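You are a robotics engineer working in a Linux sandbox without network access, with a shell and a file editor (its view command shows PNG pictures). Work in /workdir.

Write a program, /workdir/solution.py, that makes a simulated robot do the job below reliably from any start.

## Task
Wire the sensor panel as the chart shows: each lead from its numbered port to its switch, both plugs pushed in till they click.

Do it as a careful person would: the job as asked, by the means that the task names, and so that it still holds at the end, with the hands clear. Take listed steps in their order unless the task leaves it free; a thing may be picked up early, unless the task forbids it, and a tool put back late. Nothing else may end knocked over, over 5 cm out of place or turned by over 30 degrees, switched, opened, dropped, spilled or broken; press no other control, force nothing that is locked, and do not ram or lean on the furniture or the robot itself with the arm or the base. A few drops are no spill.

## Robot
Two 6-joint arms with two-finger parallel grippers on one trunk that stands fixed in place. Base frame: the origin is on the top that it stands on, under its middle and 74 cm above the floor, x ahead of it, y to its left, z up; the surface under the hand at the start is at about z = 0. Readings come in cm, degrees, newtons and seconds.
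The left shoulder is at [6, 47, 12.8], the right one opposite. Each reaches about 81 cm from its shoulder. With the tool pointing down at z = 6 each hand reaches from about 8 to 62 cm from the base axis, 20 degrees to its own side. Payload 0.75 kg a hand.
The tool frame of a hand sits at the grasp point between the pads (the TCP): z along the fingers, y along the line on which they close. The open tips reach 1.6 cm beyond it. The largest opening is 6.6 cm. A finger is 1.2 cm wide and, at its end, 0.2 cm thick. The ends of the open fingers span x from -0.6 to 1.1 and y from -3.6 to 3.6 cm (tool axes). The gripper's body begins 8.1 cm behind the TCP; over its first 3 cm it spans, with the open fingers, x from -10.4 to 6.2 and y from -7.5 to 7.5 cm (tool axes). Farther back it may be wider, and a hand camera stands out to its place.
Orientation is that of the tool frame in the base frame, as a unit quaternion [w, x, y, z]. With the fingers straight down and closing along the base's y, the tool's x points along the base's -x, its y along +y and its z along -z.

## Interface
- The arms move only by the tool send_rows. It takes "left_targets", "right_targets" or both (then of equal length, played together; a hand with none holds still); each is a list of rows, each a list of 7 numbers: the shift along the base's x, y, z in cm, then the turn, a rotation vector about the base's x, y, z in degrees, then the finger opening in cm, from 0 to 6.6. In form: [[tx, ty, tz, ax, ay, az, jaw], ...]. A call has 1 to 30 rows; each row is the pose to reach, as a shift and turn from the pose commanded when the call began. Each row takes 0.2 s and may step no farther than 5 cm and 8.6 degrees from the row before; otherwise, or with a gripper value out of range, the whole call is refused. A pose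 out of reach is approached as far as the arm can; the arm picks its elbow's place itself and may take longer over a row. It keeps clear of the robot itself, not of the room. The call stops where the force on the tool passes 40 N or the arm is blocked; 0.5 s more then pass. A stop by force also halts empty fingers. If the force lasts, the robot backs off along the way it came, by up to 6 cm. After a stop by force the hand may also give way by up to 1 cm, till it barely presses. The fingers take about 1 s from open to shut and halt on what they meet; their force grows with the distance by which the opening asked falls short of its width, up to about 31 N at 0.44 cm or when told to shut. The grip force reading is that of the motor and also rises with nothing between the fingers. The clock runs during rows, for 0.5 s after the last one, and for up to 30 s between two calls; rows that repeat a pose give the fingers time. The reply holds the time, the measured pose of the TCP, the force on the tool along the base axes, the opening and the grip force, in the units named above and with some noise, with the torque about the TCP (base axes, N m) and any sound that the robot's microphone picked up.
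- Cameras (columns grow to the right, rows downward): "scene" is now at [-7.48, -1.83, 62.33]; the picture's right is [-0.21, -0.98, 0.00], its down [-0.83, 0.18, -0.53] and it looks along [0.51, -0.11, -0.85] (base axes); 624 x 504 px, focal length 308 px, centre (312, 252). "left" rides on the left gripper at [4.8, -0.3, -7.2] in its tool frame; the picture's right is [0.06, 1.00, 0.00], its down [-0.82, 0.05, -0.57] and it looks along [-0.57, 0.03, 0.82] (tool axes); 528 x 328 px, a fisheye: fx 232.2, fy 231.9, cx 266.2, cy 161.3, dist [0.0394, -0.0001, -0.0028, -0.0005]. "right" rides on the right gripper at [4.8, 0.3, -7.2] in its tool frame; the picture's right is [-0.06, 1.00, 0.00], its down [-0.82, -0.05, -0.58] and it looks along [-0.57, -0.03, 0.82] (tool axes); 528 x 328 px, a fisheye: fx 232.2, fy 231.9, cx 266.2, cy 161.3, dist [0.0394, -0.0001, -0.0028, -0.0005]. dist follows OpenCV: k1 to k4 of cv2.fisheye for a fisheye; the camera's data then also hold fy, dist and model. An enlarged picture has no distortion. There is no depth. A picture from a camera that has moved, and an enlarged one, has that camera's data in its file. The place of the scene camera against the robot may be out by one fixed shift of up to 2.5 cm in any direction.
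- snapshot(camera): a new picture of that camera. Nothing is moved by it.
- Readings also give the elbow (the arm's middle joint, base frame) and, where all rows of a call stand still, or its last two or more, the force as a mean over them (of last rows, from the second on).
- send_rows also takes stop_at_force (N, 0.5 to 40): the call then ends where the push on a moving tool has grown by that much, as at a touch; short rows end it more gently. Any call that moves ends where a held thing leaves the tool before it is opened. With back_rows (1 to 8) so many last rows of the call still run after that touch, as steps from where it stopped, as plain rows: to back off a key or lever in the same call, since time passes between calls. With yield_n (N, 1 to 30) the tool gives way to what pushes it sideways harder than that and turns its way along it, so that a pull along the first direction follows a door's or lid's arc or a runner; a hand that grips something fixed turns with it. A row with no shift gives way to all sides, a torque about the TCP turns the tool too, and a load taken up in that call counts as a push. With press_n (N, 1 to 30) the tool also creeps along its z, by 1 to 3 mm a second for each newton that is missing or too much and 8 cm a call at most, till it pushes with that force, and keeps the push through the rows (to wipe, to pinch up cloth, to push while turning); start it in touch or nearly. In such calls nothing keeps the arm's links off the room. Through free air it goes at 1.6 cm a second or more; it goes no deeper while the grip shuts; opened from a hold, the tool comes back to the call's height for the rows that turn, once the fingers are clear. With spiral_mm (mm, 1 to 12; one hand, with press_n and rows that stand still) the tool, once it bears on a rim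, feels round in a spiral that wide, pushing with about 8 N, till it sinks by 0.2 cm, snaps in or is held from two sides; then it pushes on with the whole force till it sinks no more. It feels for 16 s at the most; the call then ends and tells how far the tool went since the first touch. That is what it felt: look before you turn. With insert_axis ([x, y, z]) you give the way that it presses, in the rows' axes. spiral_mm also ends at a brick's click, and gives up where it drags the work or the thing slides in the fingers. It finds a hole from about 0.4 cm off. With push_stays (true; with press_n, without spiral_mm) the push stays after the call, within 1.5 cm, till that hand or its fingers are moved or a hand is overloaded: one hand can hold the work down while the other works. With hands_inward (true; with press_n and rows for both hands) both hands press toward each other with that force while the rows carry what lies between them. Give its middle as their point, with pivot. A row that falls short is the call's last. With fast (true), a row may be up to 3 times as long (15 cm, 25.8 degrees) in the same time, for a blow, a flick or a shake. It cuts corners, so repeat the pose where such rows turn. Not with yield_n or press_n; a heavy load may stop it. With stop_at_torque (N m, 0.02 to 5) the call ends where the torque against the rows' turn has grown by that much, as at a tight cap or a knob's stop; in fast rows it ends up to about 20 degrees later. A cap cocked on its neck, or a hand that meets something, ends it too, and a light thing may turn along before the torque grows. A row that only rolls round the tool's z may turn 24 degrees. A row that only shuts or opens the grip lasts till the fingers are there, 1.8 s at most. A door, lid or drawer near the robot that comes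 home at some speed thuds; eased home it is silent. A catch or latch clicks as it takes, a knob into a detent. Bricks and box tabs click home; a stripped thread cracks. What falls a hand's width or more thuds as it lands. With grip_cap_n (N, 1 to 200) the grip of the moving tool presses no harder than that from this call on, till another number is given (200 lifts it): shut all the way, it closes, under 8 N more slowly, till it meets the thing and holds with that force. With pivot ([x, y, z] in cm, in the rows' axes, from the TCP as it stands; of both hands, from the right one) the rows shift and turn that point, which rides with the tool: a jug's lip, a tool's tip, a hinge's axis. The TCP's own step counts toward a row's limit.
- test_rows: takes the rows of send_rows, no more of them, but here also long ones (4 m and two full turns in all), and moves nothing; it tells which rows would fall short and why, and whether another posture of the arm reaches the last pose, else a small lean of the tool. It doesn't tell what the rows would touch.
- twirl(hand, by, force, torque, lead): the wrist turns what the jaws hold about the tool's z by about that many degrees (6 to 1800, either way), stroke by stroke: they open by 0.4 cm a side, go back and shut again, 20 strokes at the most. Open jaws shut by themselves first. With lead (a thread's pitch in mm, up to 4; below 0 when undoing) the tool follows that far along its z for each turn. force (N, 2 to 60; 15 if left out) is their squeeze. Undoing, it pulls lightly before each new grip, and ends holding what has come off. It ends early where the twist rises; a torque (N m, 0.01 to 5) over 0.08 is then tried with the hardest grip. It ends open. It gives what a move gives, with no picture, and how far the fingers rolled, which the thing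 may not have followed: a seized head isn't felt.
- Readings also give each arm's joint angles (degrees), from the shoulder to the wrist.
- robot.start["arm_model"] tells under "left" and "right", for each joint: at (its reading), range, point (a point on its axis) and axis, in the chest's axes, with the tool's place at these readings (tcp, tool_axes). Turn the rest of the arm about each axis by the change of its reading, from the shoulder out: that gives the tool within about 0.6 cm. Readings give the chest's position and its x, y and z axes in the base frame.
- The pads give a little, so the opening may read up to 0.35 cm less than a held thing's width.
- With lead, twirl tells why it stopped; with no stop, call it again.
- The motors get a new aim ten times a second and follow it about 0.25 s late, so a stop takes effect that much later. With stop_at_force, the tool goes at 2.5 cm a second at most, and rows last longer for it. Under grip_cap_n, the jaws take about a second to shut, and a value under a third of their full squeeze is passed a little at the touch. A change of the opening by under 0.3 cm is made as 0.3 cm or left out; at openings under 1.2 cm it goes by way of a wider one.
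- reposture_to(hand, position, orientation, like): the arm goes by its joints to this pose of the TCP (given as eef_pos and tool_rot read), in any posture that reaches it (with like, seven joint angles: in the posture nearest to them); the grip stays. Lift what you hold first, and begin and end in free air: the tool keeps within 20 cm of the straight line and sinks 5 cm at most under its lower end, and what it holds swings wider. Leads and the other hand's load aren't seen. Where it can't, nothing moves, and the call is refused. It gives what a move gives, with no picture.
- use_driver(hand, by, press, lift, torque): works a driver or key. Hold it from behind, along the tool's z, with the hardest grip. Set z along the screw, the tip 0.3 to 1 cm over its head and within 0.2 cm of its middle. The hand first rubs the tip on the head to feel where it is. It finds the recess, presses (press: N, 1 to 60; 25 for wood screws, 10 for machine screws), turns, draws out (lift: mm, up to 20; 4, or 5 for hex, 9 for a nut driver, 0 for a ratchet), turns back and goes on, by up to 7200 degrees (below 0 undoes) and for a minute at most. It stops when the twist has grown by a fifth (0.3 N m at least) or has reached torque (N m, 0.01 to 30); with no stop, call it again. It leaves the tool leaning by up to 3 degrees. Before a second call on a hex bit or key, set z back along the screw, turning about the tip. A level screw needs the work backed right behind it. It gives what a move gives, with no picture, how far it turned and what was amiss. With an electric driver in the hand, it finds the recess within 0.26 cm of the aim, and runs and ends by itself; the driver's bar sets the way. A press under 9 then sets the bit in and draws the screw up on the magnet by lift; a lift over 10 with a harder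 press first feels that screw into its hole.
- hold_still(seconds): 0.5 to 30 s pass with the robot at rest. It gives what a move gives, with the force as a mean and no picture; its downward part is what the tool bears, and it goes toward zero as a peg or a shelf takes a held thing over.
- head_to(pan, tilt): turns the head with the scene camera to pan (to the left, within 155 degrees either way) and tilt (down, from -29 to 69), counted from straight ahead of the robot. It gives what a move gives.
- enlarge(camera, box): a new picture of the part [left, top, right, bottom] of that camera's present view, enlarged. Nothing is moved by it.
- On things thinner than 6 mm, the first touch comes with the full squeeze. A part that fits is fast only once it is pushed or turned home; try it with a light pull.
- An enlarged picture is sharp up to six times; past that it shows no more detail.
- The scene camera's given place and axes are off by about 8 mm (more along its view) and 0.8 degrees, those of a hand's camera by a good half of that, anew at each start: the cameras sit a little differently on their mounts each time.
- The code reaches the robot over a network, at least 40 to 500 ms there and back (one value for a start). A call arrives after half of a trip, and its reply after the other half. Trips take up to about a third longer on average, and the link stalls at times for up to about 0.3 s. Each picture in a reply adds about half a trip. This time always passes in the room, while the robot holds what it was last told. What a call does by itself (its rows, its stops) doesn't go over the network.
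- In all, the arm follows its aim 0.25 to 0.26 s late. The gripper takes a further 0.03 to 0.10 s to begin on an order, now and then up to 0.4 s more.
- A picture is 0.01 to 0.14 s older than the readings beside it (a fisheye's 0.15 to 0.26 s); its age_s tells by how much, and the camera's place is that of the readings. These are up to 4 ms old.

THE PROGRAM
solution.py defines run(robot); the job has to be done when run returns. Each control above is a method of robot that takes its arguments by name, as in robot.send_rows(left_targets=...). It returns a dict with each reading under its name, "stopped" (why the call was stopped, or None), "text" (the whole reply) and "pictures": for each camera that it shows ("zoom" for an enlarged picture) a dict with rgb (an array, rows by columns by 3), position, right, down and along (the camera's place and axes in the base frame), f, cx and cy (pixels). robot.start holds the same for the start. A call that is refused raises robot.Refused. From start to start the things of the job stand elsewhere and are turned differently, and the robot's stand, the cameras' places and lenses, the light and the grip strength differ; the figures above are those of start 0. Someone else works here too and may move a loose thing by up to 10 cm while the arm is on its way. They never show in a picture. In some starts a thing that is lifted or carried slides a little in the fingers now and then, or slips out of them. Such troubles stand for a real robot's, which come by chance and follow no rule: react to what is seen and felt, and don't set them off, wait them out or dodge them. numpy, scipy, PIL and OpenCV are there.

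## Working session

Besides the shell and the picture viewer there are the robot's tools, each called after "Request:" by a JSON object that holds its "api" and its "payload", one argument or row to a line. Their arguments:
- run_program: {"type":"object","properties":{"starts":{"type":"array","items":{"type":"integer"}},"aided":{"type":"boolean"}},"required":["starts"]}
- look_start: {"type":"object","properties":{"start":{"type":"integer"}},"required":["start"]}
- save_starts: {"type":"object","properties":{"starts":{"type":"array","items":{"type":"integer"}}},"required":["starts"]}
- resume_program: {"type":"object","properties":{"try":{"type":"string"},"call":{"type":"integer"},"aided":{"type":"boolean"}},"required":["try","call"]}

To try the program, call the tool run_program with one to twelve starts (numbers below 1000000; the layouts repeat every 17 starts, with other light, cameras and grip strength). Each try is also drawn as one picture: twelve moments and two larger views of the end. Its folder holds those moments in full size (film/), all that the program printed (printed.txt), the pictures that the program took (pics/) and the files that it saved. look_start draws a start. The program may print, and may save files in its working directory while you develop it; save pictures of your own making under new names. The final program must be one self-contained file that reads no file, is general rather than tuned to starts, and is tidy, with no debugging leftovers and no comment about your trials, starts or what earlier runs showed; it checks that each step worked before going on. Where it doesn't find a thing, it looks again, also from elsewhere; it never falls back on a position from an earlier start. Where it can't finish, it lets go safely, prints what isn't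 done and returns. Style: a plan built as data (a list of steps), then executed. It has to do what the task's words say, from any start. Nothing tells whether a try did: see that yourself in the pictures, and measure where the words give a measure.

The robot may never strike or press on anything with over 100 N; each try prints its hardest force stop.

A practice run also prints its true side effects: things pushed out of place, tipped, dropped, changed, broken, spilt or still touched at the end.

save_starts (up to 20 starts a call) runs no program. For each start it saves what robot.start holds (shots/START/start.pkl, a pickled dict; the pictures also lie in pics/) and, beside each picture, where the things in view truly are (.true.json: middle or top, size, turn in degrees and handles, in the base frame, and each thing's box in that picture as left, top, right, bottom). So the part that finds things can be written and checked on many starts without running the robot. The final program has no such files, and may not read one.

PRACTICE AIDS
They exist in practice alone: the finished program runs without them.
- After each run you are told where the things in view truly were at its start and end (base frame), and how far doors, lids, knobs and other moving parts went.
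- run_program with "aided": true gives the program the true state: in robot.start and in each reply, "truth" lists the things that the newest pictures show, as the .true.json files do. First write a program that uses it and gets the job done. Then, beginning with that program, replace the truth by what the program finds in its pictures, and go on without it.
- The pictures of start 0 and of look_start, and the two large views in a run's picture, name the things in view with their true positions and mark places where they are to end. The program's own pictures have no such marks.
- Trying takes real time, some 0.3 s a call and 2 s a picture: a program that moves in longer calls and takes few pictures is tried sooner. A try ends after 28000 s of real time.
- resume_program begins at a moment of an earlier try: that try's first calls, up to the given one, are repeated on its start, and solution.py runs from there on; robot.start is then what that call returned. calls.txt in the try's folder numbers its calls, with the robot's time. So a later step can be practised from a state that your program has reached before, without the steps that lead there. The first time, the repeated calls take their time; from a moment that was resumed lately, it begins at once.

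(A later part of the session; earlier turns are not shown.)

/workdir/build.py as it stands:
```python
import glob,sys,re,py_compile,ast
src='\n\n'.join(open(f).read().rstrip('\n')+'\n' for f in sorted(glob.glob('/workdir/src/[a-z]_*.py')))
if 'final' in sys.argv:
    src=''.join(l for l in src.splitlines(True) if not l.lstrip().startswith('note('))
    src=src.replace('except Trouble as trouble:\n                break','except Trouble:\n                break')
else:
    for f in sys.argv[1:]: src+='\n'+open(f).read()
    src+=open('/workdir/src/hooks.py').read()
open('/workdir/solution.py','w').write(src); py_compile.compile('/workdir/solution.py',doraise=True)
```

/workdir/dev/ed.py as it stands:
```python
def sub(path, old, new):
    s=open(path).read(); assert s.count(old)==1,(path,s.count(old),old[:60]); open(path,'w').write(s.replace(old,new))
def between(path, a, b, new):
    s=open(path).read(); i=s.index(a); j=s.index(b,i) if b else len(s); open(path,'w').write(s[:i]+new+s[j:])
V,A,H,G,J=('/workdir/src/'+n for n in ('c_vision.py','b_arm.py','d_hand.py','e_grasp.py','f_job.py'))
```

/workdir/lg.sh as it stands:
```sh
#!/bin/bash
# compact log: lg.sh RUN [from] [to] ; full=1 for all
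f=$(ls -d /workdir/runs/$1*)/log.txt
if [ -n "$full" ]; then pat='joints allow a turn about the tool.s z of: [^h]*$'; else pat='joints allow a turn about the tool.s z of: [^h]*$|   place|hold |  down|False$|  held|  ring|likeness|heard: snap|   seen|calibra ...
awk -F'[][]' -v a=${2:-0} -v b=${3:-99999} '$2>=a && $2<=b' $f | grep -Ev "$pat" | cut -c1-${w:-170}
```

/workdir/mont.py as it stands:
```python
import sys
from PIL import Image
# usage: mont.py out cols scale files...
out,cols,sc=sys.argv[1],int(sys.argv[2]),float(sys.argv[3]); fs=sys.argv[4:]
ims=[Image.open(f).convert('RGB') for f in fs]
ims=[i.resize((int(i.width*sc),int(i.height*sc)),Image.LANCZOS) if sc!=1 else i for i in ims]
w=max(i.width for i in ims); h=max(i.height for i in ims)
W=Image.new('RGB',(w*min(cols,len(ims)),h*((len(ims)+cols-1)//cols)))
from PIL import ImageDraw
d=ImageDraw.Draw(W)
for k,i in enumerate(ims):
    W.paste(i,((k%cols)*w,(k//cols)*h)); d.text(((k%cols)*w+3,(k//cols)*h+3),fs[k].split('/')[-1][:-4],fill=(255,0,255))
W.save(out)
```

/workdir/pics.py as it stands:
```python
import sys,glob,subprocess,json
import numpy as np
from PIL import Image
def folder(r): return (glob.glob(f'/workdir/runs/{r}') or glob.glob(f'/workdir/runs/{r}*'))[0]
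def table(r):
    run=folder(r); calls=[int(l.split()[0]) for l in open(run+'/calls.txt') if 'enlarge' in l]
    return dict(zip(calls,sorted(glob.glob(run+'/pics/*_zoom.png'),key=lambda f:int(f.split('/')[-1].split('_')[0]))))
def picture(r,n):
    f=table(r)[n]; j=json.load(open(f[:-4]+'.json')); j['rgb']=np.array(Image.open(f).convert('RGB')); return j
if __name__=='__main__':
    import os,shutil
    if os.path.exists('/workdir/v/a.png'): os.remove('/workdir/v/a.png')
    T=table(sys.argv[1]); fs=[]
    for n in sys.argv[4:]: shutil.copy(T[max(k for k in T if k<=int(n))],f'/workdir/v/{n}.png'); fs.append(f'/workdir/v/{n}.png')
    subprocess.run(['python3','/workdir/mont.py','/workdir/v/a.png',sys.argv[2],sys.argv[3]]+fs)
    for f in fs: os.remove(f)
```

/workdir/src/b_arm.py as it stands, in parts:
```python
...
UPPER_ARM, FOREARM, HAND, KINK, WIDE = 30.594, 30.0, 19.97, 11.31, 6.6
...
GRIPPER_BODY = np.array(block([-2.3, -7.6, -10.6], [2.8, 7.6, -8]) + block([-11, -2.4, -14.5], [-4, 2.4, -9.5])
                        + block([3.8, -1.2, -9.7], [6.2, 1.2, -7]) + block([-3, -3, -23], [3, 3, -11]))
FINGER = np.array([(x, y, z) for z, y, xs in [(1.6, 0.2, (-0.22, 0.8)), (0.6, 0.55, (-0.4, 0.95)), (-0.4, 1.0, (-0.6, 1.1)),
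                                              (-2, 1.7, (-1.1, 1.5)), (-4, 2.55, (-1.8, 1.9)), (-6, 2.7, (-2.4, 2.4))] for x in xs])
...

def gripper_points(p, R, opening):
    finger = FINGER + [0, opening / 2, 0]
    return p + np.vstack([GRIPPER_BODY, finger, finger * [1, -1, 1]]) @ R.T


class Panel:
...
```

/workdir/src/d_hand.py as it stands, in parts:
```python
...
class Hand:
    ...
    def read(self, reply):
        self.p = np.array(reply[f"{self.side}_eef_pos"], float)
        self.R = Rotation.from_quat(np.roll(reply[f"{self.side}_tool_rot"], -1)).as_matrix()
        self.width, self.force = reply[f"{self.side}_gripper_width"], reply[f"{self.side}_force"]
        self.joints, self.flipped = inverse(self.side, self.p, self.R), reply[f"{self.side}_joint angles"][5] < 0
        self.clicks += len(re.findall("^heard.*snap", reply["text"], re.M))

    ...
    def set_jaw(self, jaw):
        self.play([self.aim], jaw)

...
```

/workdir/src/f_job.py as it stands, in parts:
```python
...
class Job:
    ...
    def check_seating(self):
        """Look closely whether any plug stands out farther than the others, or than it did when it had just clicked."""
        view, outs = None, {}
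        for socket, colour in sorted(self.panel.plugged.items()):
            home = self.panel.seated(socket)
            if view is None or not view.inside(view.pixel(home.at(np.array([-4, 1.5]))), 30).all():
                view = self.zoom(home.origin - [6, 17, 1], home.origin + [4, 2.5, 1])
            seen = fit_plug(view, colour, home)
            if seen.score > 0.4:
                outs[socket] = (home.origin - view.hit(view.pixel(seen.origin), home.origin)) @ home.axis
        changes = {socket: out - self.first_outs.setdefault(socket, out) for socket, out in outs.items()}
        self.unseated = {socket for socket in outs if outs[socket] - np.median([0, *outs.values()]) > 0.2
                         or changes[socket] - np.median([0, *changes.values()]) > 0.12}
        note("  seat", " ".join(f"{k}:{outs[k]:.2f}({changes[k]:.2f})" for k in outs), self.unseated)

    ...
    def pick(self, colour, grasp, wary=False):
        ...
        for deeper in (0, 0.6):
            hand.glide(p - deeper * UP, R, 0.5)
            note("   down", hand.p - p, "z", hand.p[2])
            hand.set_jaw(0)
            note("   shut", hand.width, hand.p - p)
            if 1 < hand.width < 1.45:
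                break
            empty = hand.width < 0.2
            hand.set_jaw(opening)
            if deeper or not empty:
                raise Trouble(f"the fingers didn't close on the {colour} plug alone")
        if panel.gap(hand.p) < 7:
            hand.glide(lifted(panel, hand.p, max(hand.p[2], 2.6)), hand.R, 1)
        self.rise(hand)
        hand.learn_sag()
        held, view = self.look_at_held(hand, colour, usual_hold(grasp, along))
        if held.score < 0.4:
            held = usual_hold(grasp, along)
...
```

View /workdir/v/a.png

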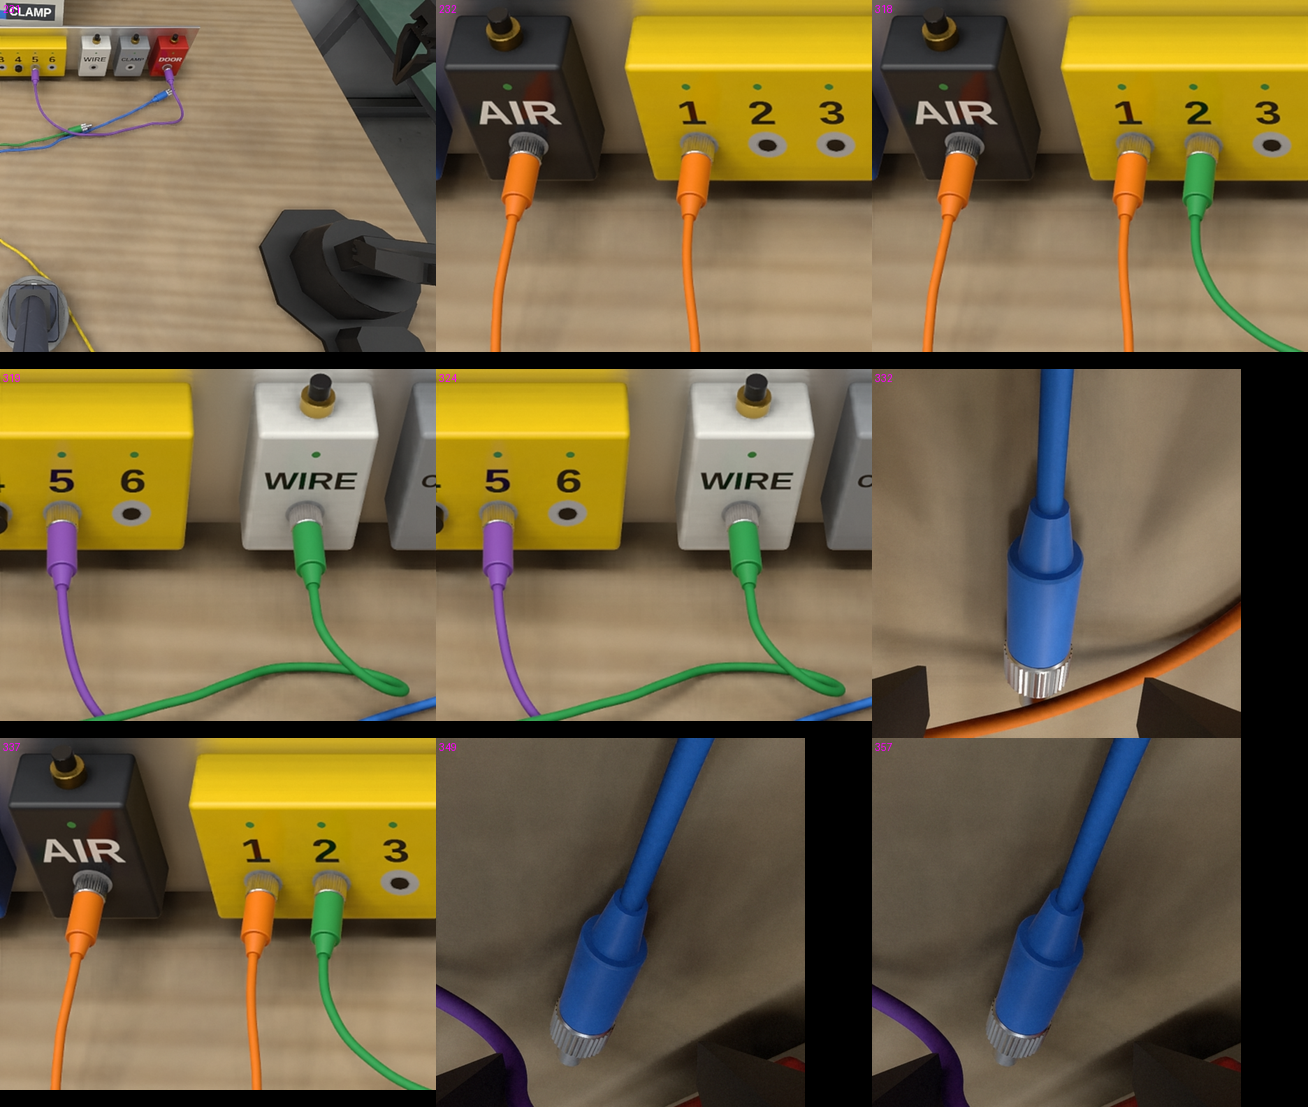

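```bash
cd /workdir && cat > /tmp/e6.py <<'EOF'
exec(open('dev/ed.py').read())
sub(A, '''def gripper_points(p, R, opening):
    finger = FINGER + [0, opening / 2, 0]
    return p + np.vstack([GRIPPER_BODY, finger, finger * [1, -1, 1]]) @ R.T
''', '''def gripper_points(p, R, opening):
    """Points of the gripper's body, of its fingers and of the gap between them."""
    finger = FINGER + [0, opening / 2, 0]
    return p + np.vstack([GRIPPER_BODY, *(finger * [1, side, 1] for side in (-1, -0.35, 0.35, 1))]) @ R.T
''')
sub(J, '''        changes = {socket: out - self.first_outs.setdefault(socket, out) for socket, out in outs.items()}
        self.unseated = {socket for socket in outs if outs[socket] - np.median([0, *outs.values()]) > 0.2
                         or changes[socket] - np.median([0, *changes.values()]) > 0.12}
''', '''        usual = np.median([0, *outs.values()])
        changes = {socket: out - self.first_outs.setdefault(socket, out) for socket, out in outs.items()}
        self.unseated = {socket for socket, out in outs.items()
                         if out - usual > (0.08 if changes[socket] - np.median([0, *changes.values()]) > 0.12 else 0.2)}
''')
EOF
python3 /tmp/e6.py; full=1 ./lg.sh 035_start33 36 56 | cut -c1-190; echo; full=1 ./lg.sh 035_start25 55 72 | cut -c1-170; echo; full=1 ./lg.sh 035_start27 163 177 | cut -c1-170; python3 pics.py 035_start33 2 0.7 49 ; cp v/a.png v/b1.png; python3 pics.py 035_start25 3 0.7 62 68 ; cp v/a.png v/b2.png; python3 pics.py 035_start27 3 0.7 168 174;  cp v/a.png v/b3.png; python3 mont.py v/a.png 2 1 v/b1.png v/b2.png v/b3.png
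```

```text
[39] tug orange [39.83 33.31  0.7 ] -92 left 20 35 8 gap 3.6 to [26.75 35.29  2.72]
[43]    place [-0.16 -0.11 -0.07] [ 0.57  0.07 -0.22] sag [-0.42 -0.4  -0.04 -1.18 -1.69  0.97]
[44]    cord [ 2.42 -0.09  0.  ] [ 2.12 -0.08  0.  ]
[44]    hold [ 0.   -1.3   2.52]
[45]    place [-0.02  0.08 -0.06] [ 0.02 -0.06  0.19] sag [-0.47 -0.39 -0.13 -1.03 -1.59  0.82]
[47]    touch 0.2 0.32 15.0
[48]    touch 0.38 0.51 20.6
[49]    ** ['stopped in row 1 (left hand): the force on the tool passed its limit at 40 N (the readings are from after the stop); the commanded pose is now the measured o
[49] !! stopped in row 1 (left hand): the force on the tool passed its limit at 40 N (the readings are from after the stop); the commanded pose is now the measured one
[53] == plug_in orange 1 1
[55]   seat  set()
[55] survey {'o': [(37, 38, 102, 0.99), (39, -8, -94, 0.99)], 'y': [(16, -7, -94, 1.0), (19, 40, 86, 0.99)], 'g': [(35, 26, 90, 0.99), (37, -21, -86, 0.99)], 'b': [(23, 1
[56] pick orange left -20 28 -15 5.2 gap 6.3

[56]    place [-0.02  0.02 -0.35] [0.11 0.11 0.08] sag [ 0.64 -0.48 -0.78 -1.18 -0.94  0.82]
[57]    cord [ 0.01 -0.    0.  ] [ 0.24 -0.03  0.  ]
[57]    hold [ 0.   -1.3   2.24]
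[58]    place [ 0.1  -0.04  0.11] [-0.37 -0.08 -0.3 ] sag [ 0.58 -0.34 -0.86 -1.21 -0.73  0.71]
[60]    touch 0.2 0.55 2.4
[61]    touch 0.4 0.59 2.3
[62]    touch 0.6 0.39 4.1
[63]    touch 0.8 0.59 6.8
[64]    touch 1.08 0.86 11.3
[65]    shut 0.34 [-0.29 -0.12  0.34]
[68]    ** ['stopped in row 4 (left hand): the held thing left the tool; the commanded pose is now the measured one']
[68] !! stopped in row 4 (left hand): the held thing left the tool; the commanded pose is now the measured one
[71] == plug_in purple 9 1

[163]   seat 3:-0.11(0.00) 7:-0.05(0.00) 9:-0.10(0.00) set()
[163] survey {'o': [(27, 29, 92, 0.99), (26, -18, -90, 0.94)], 'y': [(14, 25, 92, 1.0), (17, -22, -83, 0.99)], 'b': [(21, -35, -100, 1.0), (24, 12, 89, 0.99)], 'p': [(24,
[164] pick purple right 0 28 0 5.2 gap 20.2
[167]    seen [ 23.91 -16.79   1.29] 85 1 1.0 0.79 shift [0.03 0.66 0.  ]
[169]    place [-0.16  0.   -0.19] [-0.29 -0.03  0.09] sag [ 0.74 -0.01 -0.27 -0.41 -2.13  0.62]
[170]    seen [ 24.1  -16.78   1.2 ] 85 1 0.82
[170]    hold [ 0.76 -1.8   2.7 ]
[171]    place [0.12 0.01 0.08] [ 0.03 -0.19 -0.29] sag [ 0.75  0.04 -0.23 -0.24 -2.04  0.37]
[172]    down [ 1.25 -0.13  0.85] z 2.97
[173]    shut 2.68 [ 1.02 -0.12  0.61]
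[174] !! the fingers didn't close on the purple plug alone
[176]    ** ['heard: thud, thud']
[176] == plug_in purple 5 1
```

View /workdir/v/a.png

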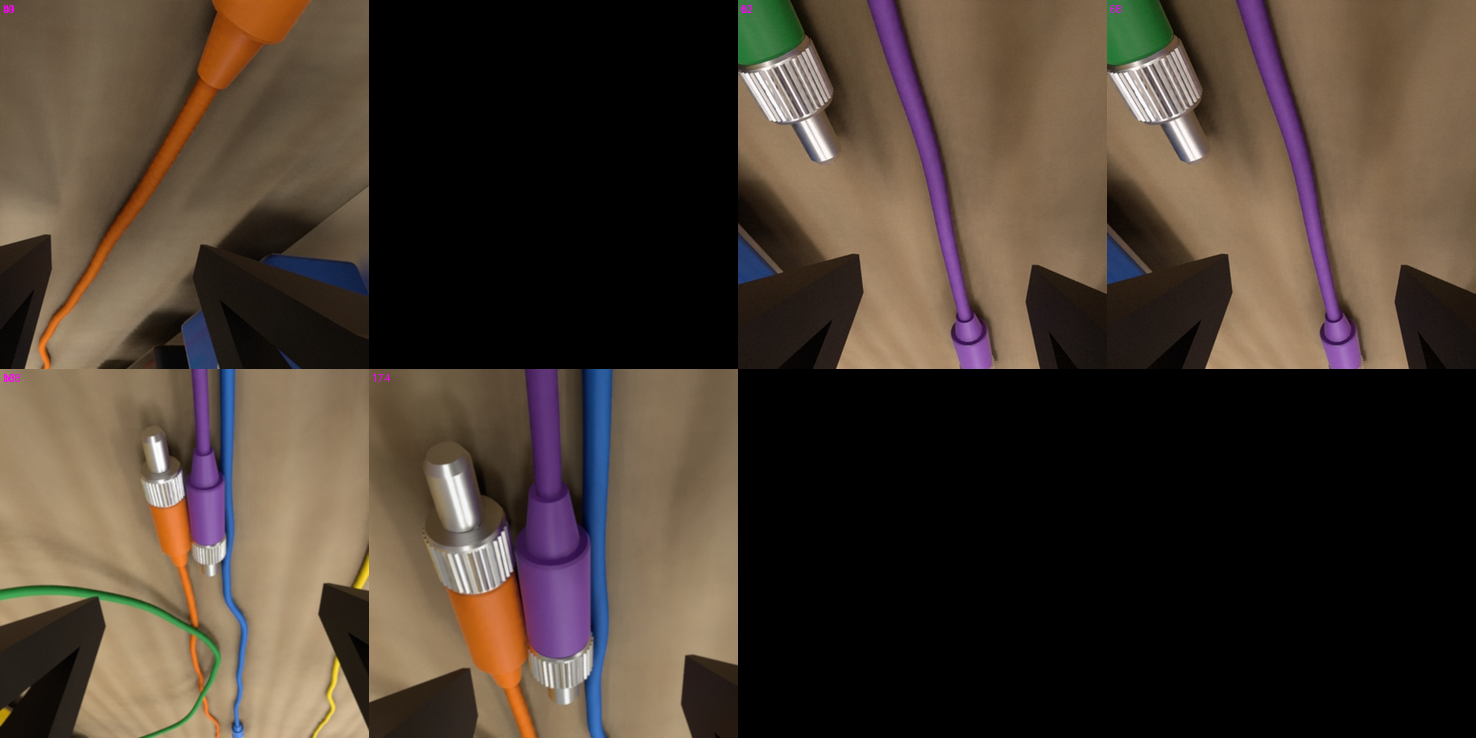

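```bash
cd /workdir && python3 - <<'EOF'
import glob,re
rows=[]
for f in sorted(glob.glob('runs/0[23][0-9]_*/log.txt')):
    t=open(f).read()
    if '033_start23' in f: continue
    for blk in re.split(r'\n(?=\[\d+\] ==)',t):
        if '] pick' not in blk: continue
        m=re.search(r'hold \[ *([\d.]+)',blk); s=re.search(r'shut ([\d.]+)',blk)
        if m and s:
            bad=re.search(r'!! (.{0,40})',blk)
            rows.append((float(m[1]),float(s[1]),bad[1] if bad else '', 'lay' if '] lay' in blk else '',f.split('/')[1]))
rows.sort()
print(len(rows))
for r in rows:
    if r[0]>0.2 or r[2]: print(r)
EOF
```

```text
558
(0.0, 1.26, 'the blue plug has slipped out', '', '035_start18')
(0.0, 1.28, 'stopped in row 6 (left hand): the force ', '', '027_start16')
(0.0, 1.28, "the pin or the socket can't be seen well", '', '027_start8')
(0.0, 1.29, 'stopped in row 6 (left hand): the held t', '', '035_start18')
(0.0, 1.29, "the pin or the socket can't be seen well", '', '033_start24')
(0.0, 1.29, "the socket isn't where it was expected", '', '025_start8')
(0.0, 1.29, "the socket isn't where it was expected", '', '025_start8')
(0.0, 1.29, "the socket isn't where it was expected", '', '025_start8')
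(0.0, 1.29, "the socket isn't where it was expected", '', '025_start8')
(0.0, 1.29, "the socket isn't where it was expected", '', '025_start8')
(0.0, 1.29, "the socket isn't where it was expected", '', '025_start8')
(0.0, 1.29, "the socket isn't where it was expected", '', '025_start8')
(0.0, 1.29, "the socket isn't where it was expected", '', '025_start8')
(0.0, 1.29, "the socket isn't where it was expected", '', '025_start8')
(0.03, 1.29, "the pin or the socket can't be seen well", '', '031_start16')
(0.05, 1.46, 'stopped in row 3 (left hand): the held t', '', '020_start0')
(0.07, 1.3, "the pin or the socket can't be seen well", '', '032_start15')
(0.13, 1.28, 'stopped in row 6 (right hand): the force', '', '024_start1')
(0.15, 1.7, "the fingers didn't close on the blue plu", '', '026_start13')
(0.16, 1.3, "the pin or the socket can't be seen well", '', '026_start15')
(0.18, 1.29, "the socket isn't where it was expected", '', '025_start8')
(0.21, 1.29, '', '', '024_start3')
(0.21, 1.29, '', '', '031_start16')
(0.21, 1.31, '', '', '033_start19')
(0.21, 1.32, '', '', '026_start15')
(0.21, 1.32, '', '', '031_start15')
(0.22, 1.29, '', '', '023_start0')
(0.22, 1.29, '', '', '035_start18')
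(0.22, 1.32, '', '', '031_start15')
(0.23, 1.29, '', '', '032_start16')
(0.23, 1.29, '', '', '033_start19')
(0.23, 1.3, '', '', '033_start20')
(0.25, 1.26, '', '', '027_start14')
(0.25, 1.29, '', '', '035_start33')
(0.25, 1.29, '', '', '035_start33')
(0.27, 1.29, '', '', '025_start10')
(0.27, 1.29, '', '', '032_start16')
(0.29, 1.3, '', '', '024_start1')
(0.29, 1.3, '', '', '035_start32')
(0.29, 1.32, '', '', '035_start23')
(0.3, 1.29, '', '', '026_start12')
(0.3, 1.29, '', 'lay', '027_start16')
(0.31, 1.29, '', '', '025_start7')
(0.31, 1.29, '', '', '033_start24')
(0.32, 1.3, '', '', '026_start15')
(0.32, 1.32, '', '', '031_start15')
(0.32, 1.33, '', '', '026_start11')
(0.33, 1.32, '', '', '033_start21')
(0.35, 1.3, '', '', '033_start20')
(0.35, 1.32, '', '', '035_start23')
(0.37, 0.37, 'the fingers missed the purple plug', '', '020_start0')
(0.37, 1.3, '', '', '027_start1')
(0.38, 1.29, '', '', '035_start31')
(0.39, 1.29, '', '', '032_start13')
(0.39, 1.3, '', 'lay', '032_start15')
(0.41, 1.3, '', '', '033_start26')
(0.42, 1.29, '', '', '025_start9')
(0.43, 1.29, '', '', '023_start0')
(0.43, 1.29, '', '', '033_start17')
(0.43, 1.3, '', '', '032_start15')
(0.44, 1.31, '', '', '033_start29')
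(0.45, 1.3, '', 'lay', '024_start1')
(0.45, 1.3, '', 'lay', '026_start15')
(0.47, 1.29, '', '', '033_start24')
(0.47, 1.3, '', '', '035_start27')
(0.48, 1.26, '', '', '035_start18')
(0.48, 1.27, '', '', '035_start32')
(0.48, 1.29, '', '', '024_start4')
(0.48, 1.32, '', '', '033_start21')
(0.49, 1.28, '', '', '025_start9')
(0.49, 1.32, 'stopped in row 7 (left hand): the force ', '', '026_start15')
(0.5, 1.3, '', 'lay', '033_start26')
(0.51, 1.3, '', '', '027_start1')
(0.52, 1.3, '', '', '026_start14')
(0.52, 1.3, 'no free way for the arm', 'lay', '026_start5')
(0.53, 1.29, '', '', '035_start18')
(0.53, 1.3, '', '', '035_start25')
(0.54, 1.29, '', 'lay', '035_start31')
(0.54, 1.31, '', '', '033_start29')
(0.55, 1.33, '', 'lay', '035_start30')
(0.56, 1.29, '', '', '024_start4')
(0.56, 1.29, '', '', '025_start6')
(0.56, 1.29, '', '', '033_start17')
(0.56, 1.29, '', 'lay', '031_start16')
(0.57, 1.29, '', 'lay', '027_start8')
(0.57, 1.3, '', '', '035_start27')
(0.57, 1.36, '', '', '024_start2')
(0.58, 1.29, '', '', '024_start3')
(0.58, 1.29, '', '', '032_start13')
(0.58, 1.29, '', 'lay', '025_start8')
(0.59, 1.29, '', '', '035_start31')
(0.6, 1.3, '', '', '027_start14')
(0.6, 1.3, '', '', '032_start10')
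(0.61, 1.3, '', '', '035_start22')
(0.62, 1.3, '', '', '026_start14')
(0.64, 1.32, '', '', '033_start21')
(0.65, 1.33, '', '', '024_start2')
(0.66, 1.29, 'another lead came up with the blue plug', '', '026_start13')
(0.67, 1.29, '', '', '035_start33')
(0.68, 0.31, "the fingers didn't close on the green pl", '', '035_start25')
(0.7, 1.29, '', '', '026_start13')
(0.72, 1.28, '', '', '027_start8')
(0.73, 1.3, '', '', '033_start20')
(0.73, 1.32, '', '', '032_start15')
(0.74, 1.44, '', '', '032_start15')
(0.75, 1.29, '', '', '026_start12')
(0.75, 1.32, '', '', '025_start7')
(0.76, 1.29, '', '', '025_start7')
(0.76, 2.68, "the fingers didn't close on the purple p", '', '035_start27')
(0.77, 1.31, '', '', '024_start3')
(0.78, 1.29, '', '', '025_start8')
(0.79, 1.25, '', '', '035_start31')
(0.8, 1.5, '', '', '020_start0')
(0.81, 1.29, '', '', '025_start8')
(0.82, 1.28, '', '', '027_start8')
(0.82, 1.29, '', '', '021_start0')
(0.82, 1.29, '', '', '026_start11')
(0.82, 1.33, '', '', '025_start10')
(0.83, 1.34, 'stopped in row 4 (right hand): the held ', '', '025_start8')
(0.84, 1.29, '', '', '033_start24')
(0.87, 1.32, '', '', '025_start7')
(0.88, 1.34, '', '', '025_start8')
(0.94, 1.33, '', '', '024_start2')
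(0.94, 1.63, "the fingers didn't close on the yellow p", '', '024_start3')
(0.95, 1.65, "the fingers didn't close on the yellow p", '', '024_start3')
(0.96, 1.29, '', '', '020_start0')
(0.97, 1.32, '', '', '027_start15')
(1.02, 0.36, "the fingers didn't close on the orange p", '', '035_start32')
(1.07, 1.31, '', '', '033_start29')
(1.36, 1.32, '', '', '027_start15')
(1.89, 0.0, "the fingers didn't close on the orange p", '', '024_start1')
```

```bash
cd /workdir && cat > /tmp/e7.py <<'EOF'
exec(open('dev/ed.py').read())
sub(J, "            hand.set_jaw(opening)\n            if deeper or not empty:", "            hand.set_jaw(min(max(opening, hand.width + 1.2), WIDE))\n            if deeper or not empty:")
EOF
python3 /tmp/e7.py; python3 build.py && python3 -c "import solution"; cat > chk.py <<'EOF'
import sys,glob,re
for d in sorted(glob.glob(f'/workdir/runs/{sys.argv[1]}*')): print(d, [f.split('/')[-1] for f in glob.glob(d+'/*') if not f.endswith(('pics','film'))]); break
EOF
python3 chk.py 035
```

```text
/workdir/runs/035_start18 ['log.txt', 'calls.txt', 'solution.py', 'printed.txt', 'film.png']
```

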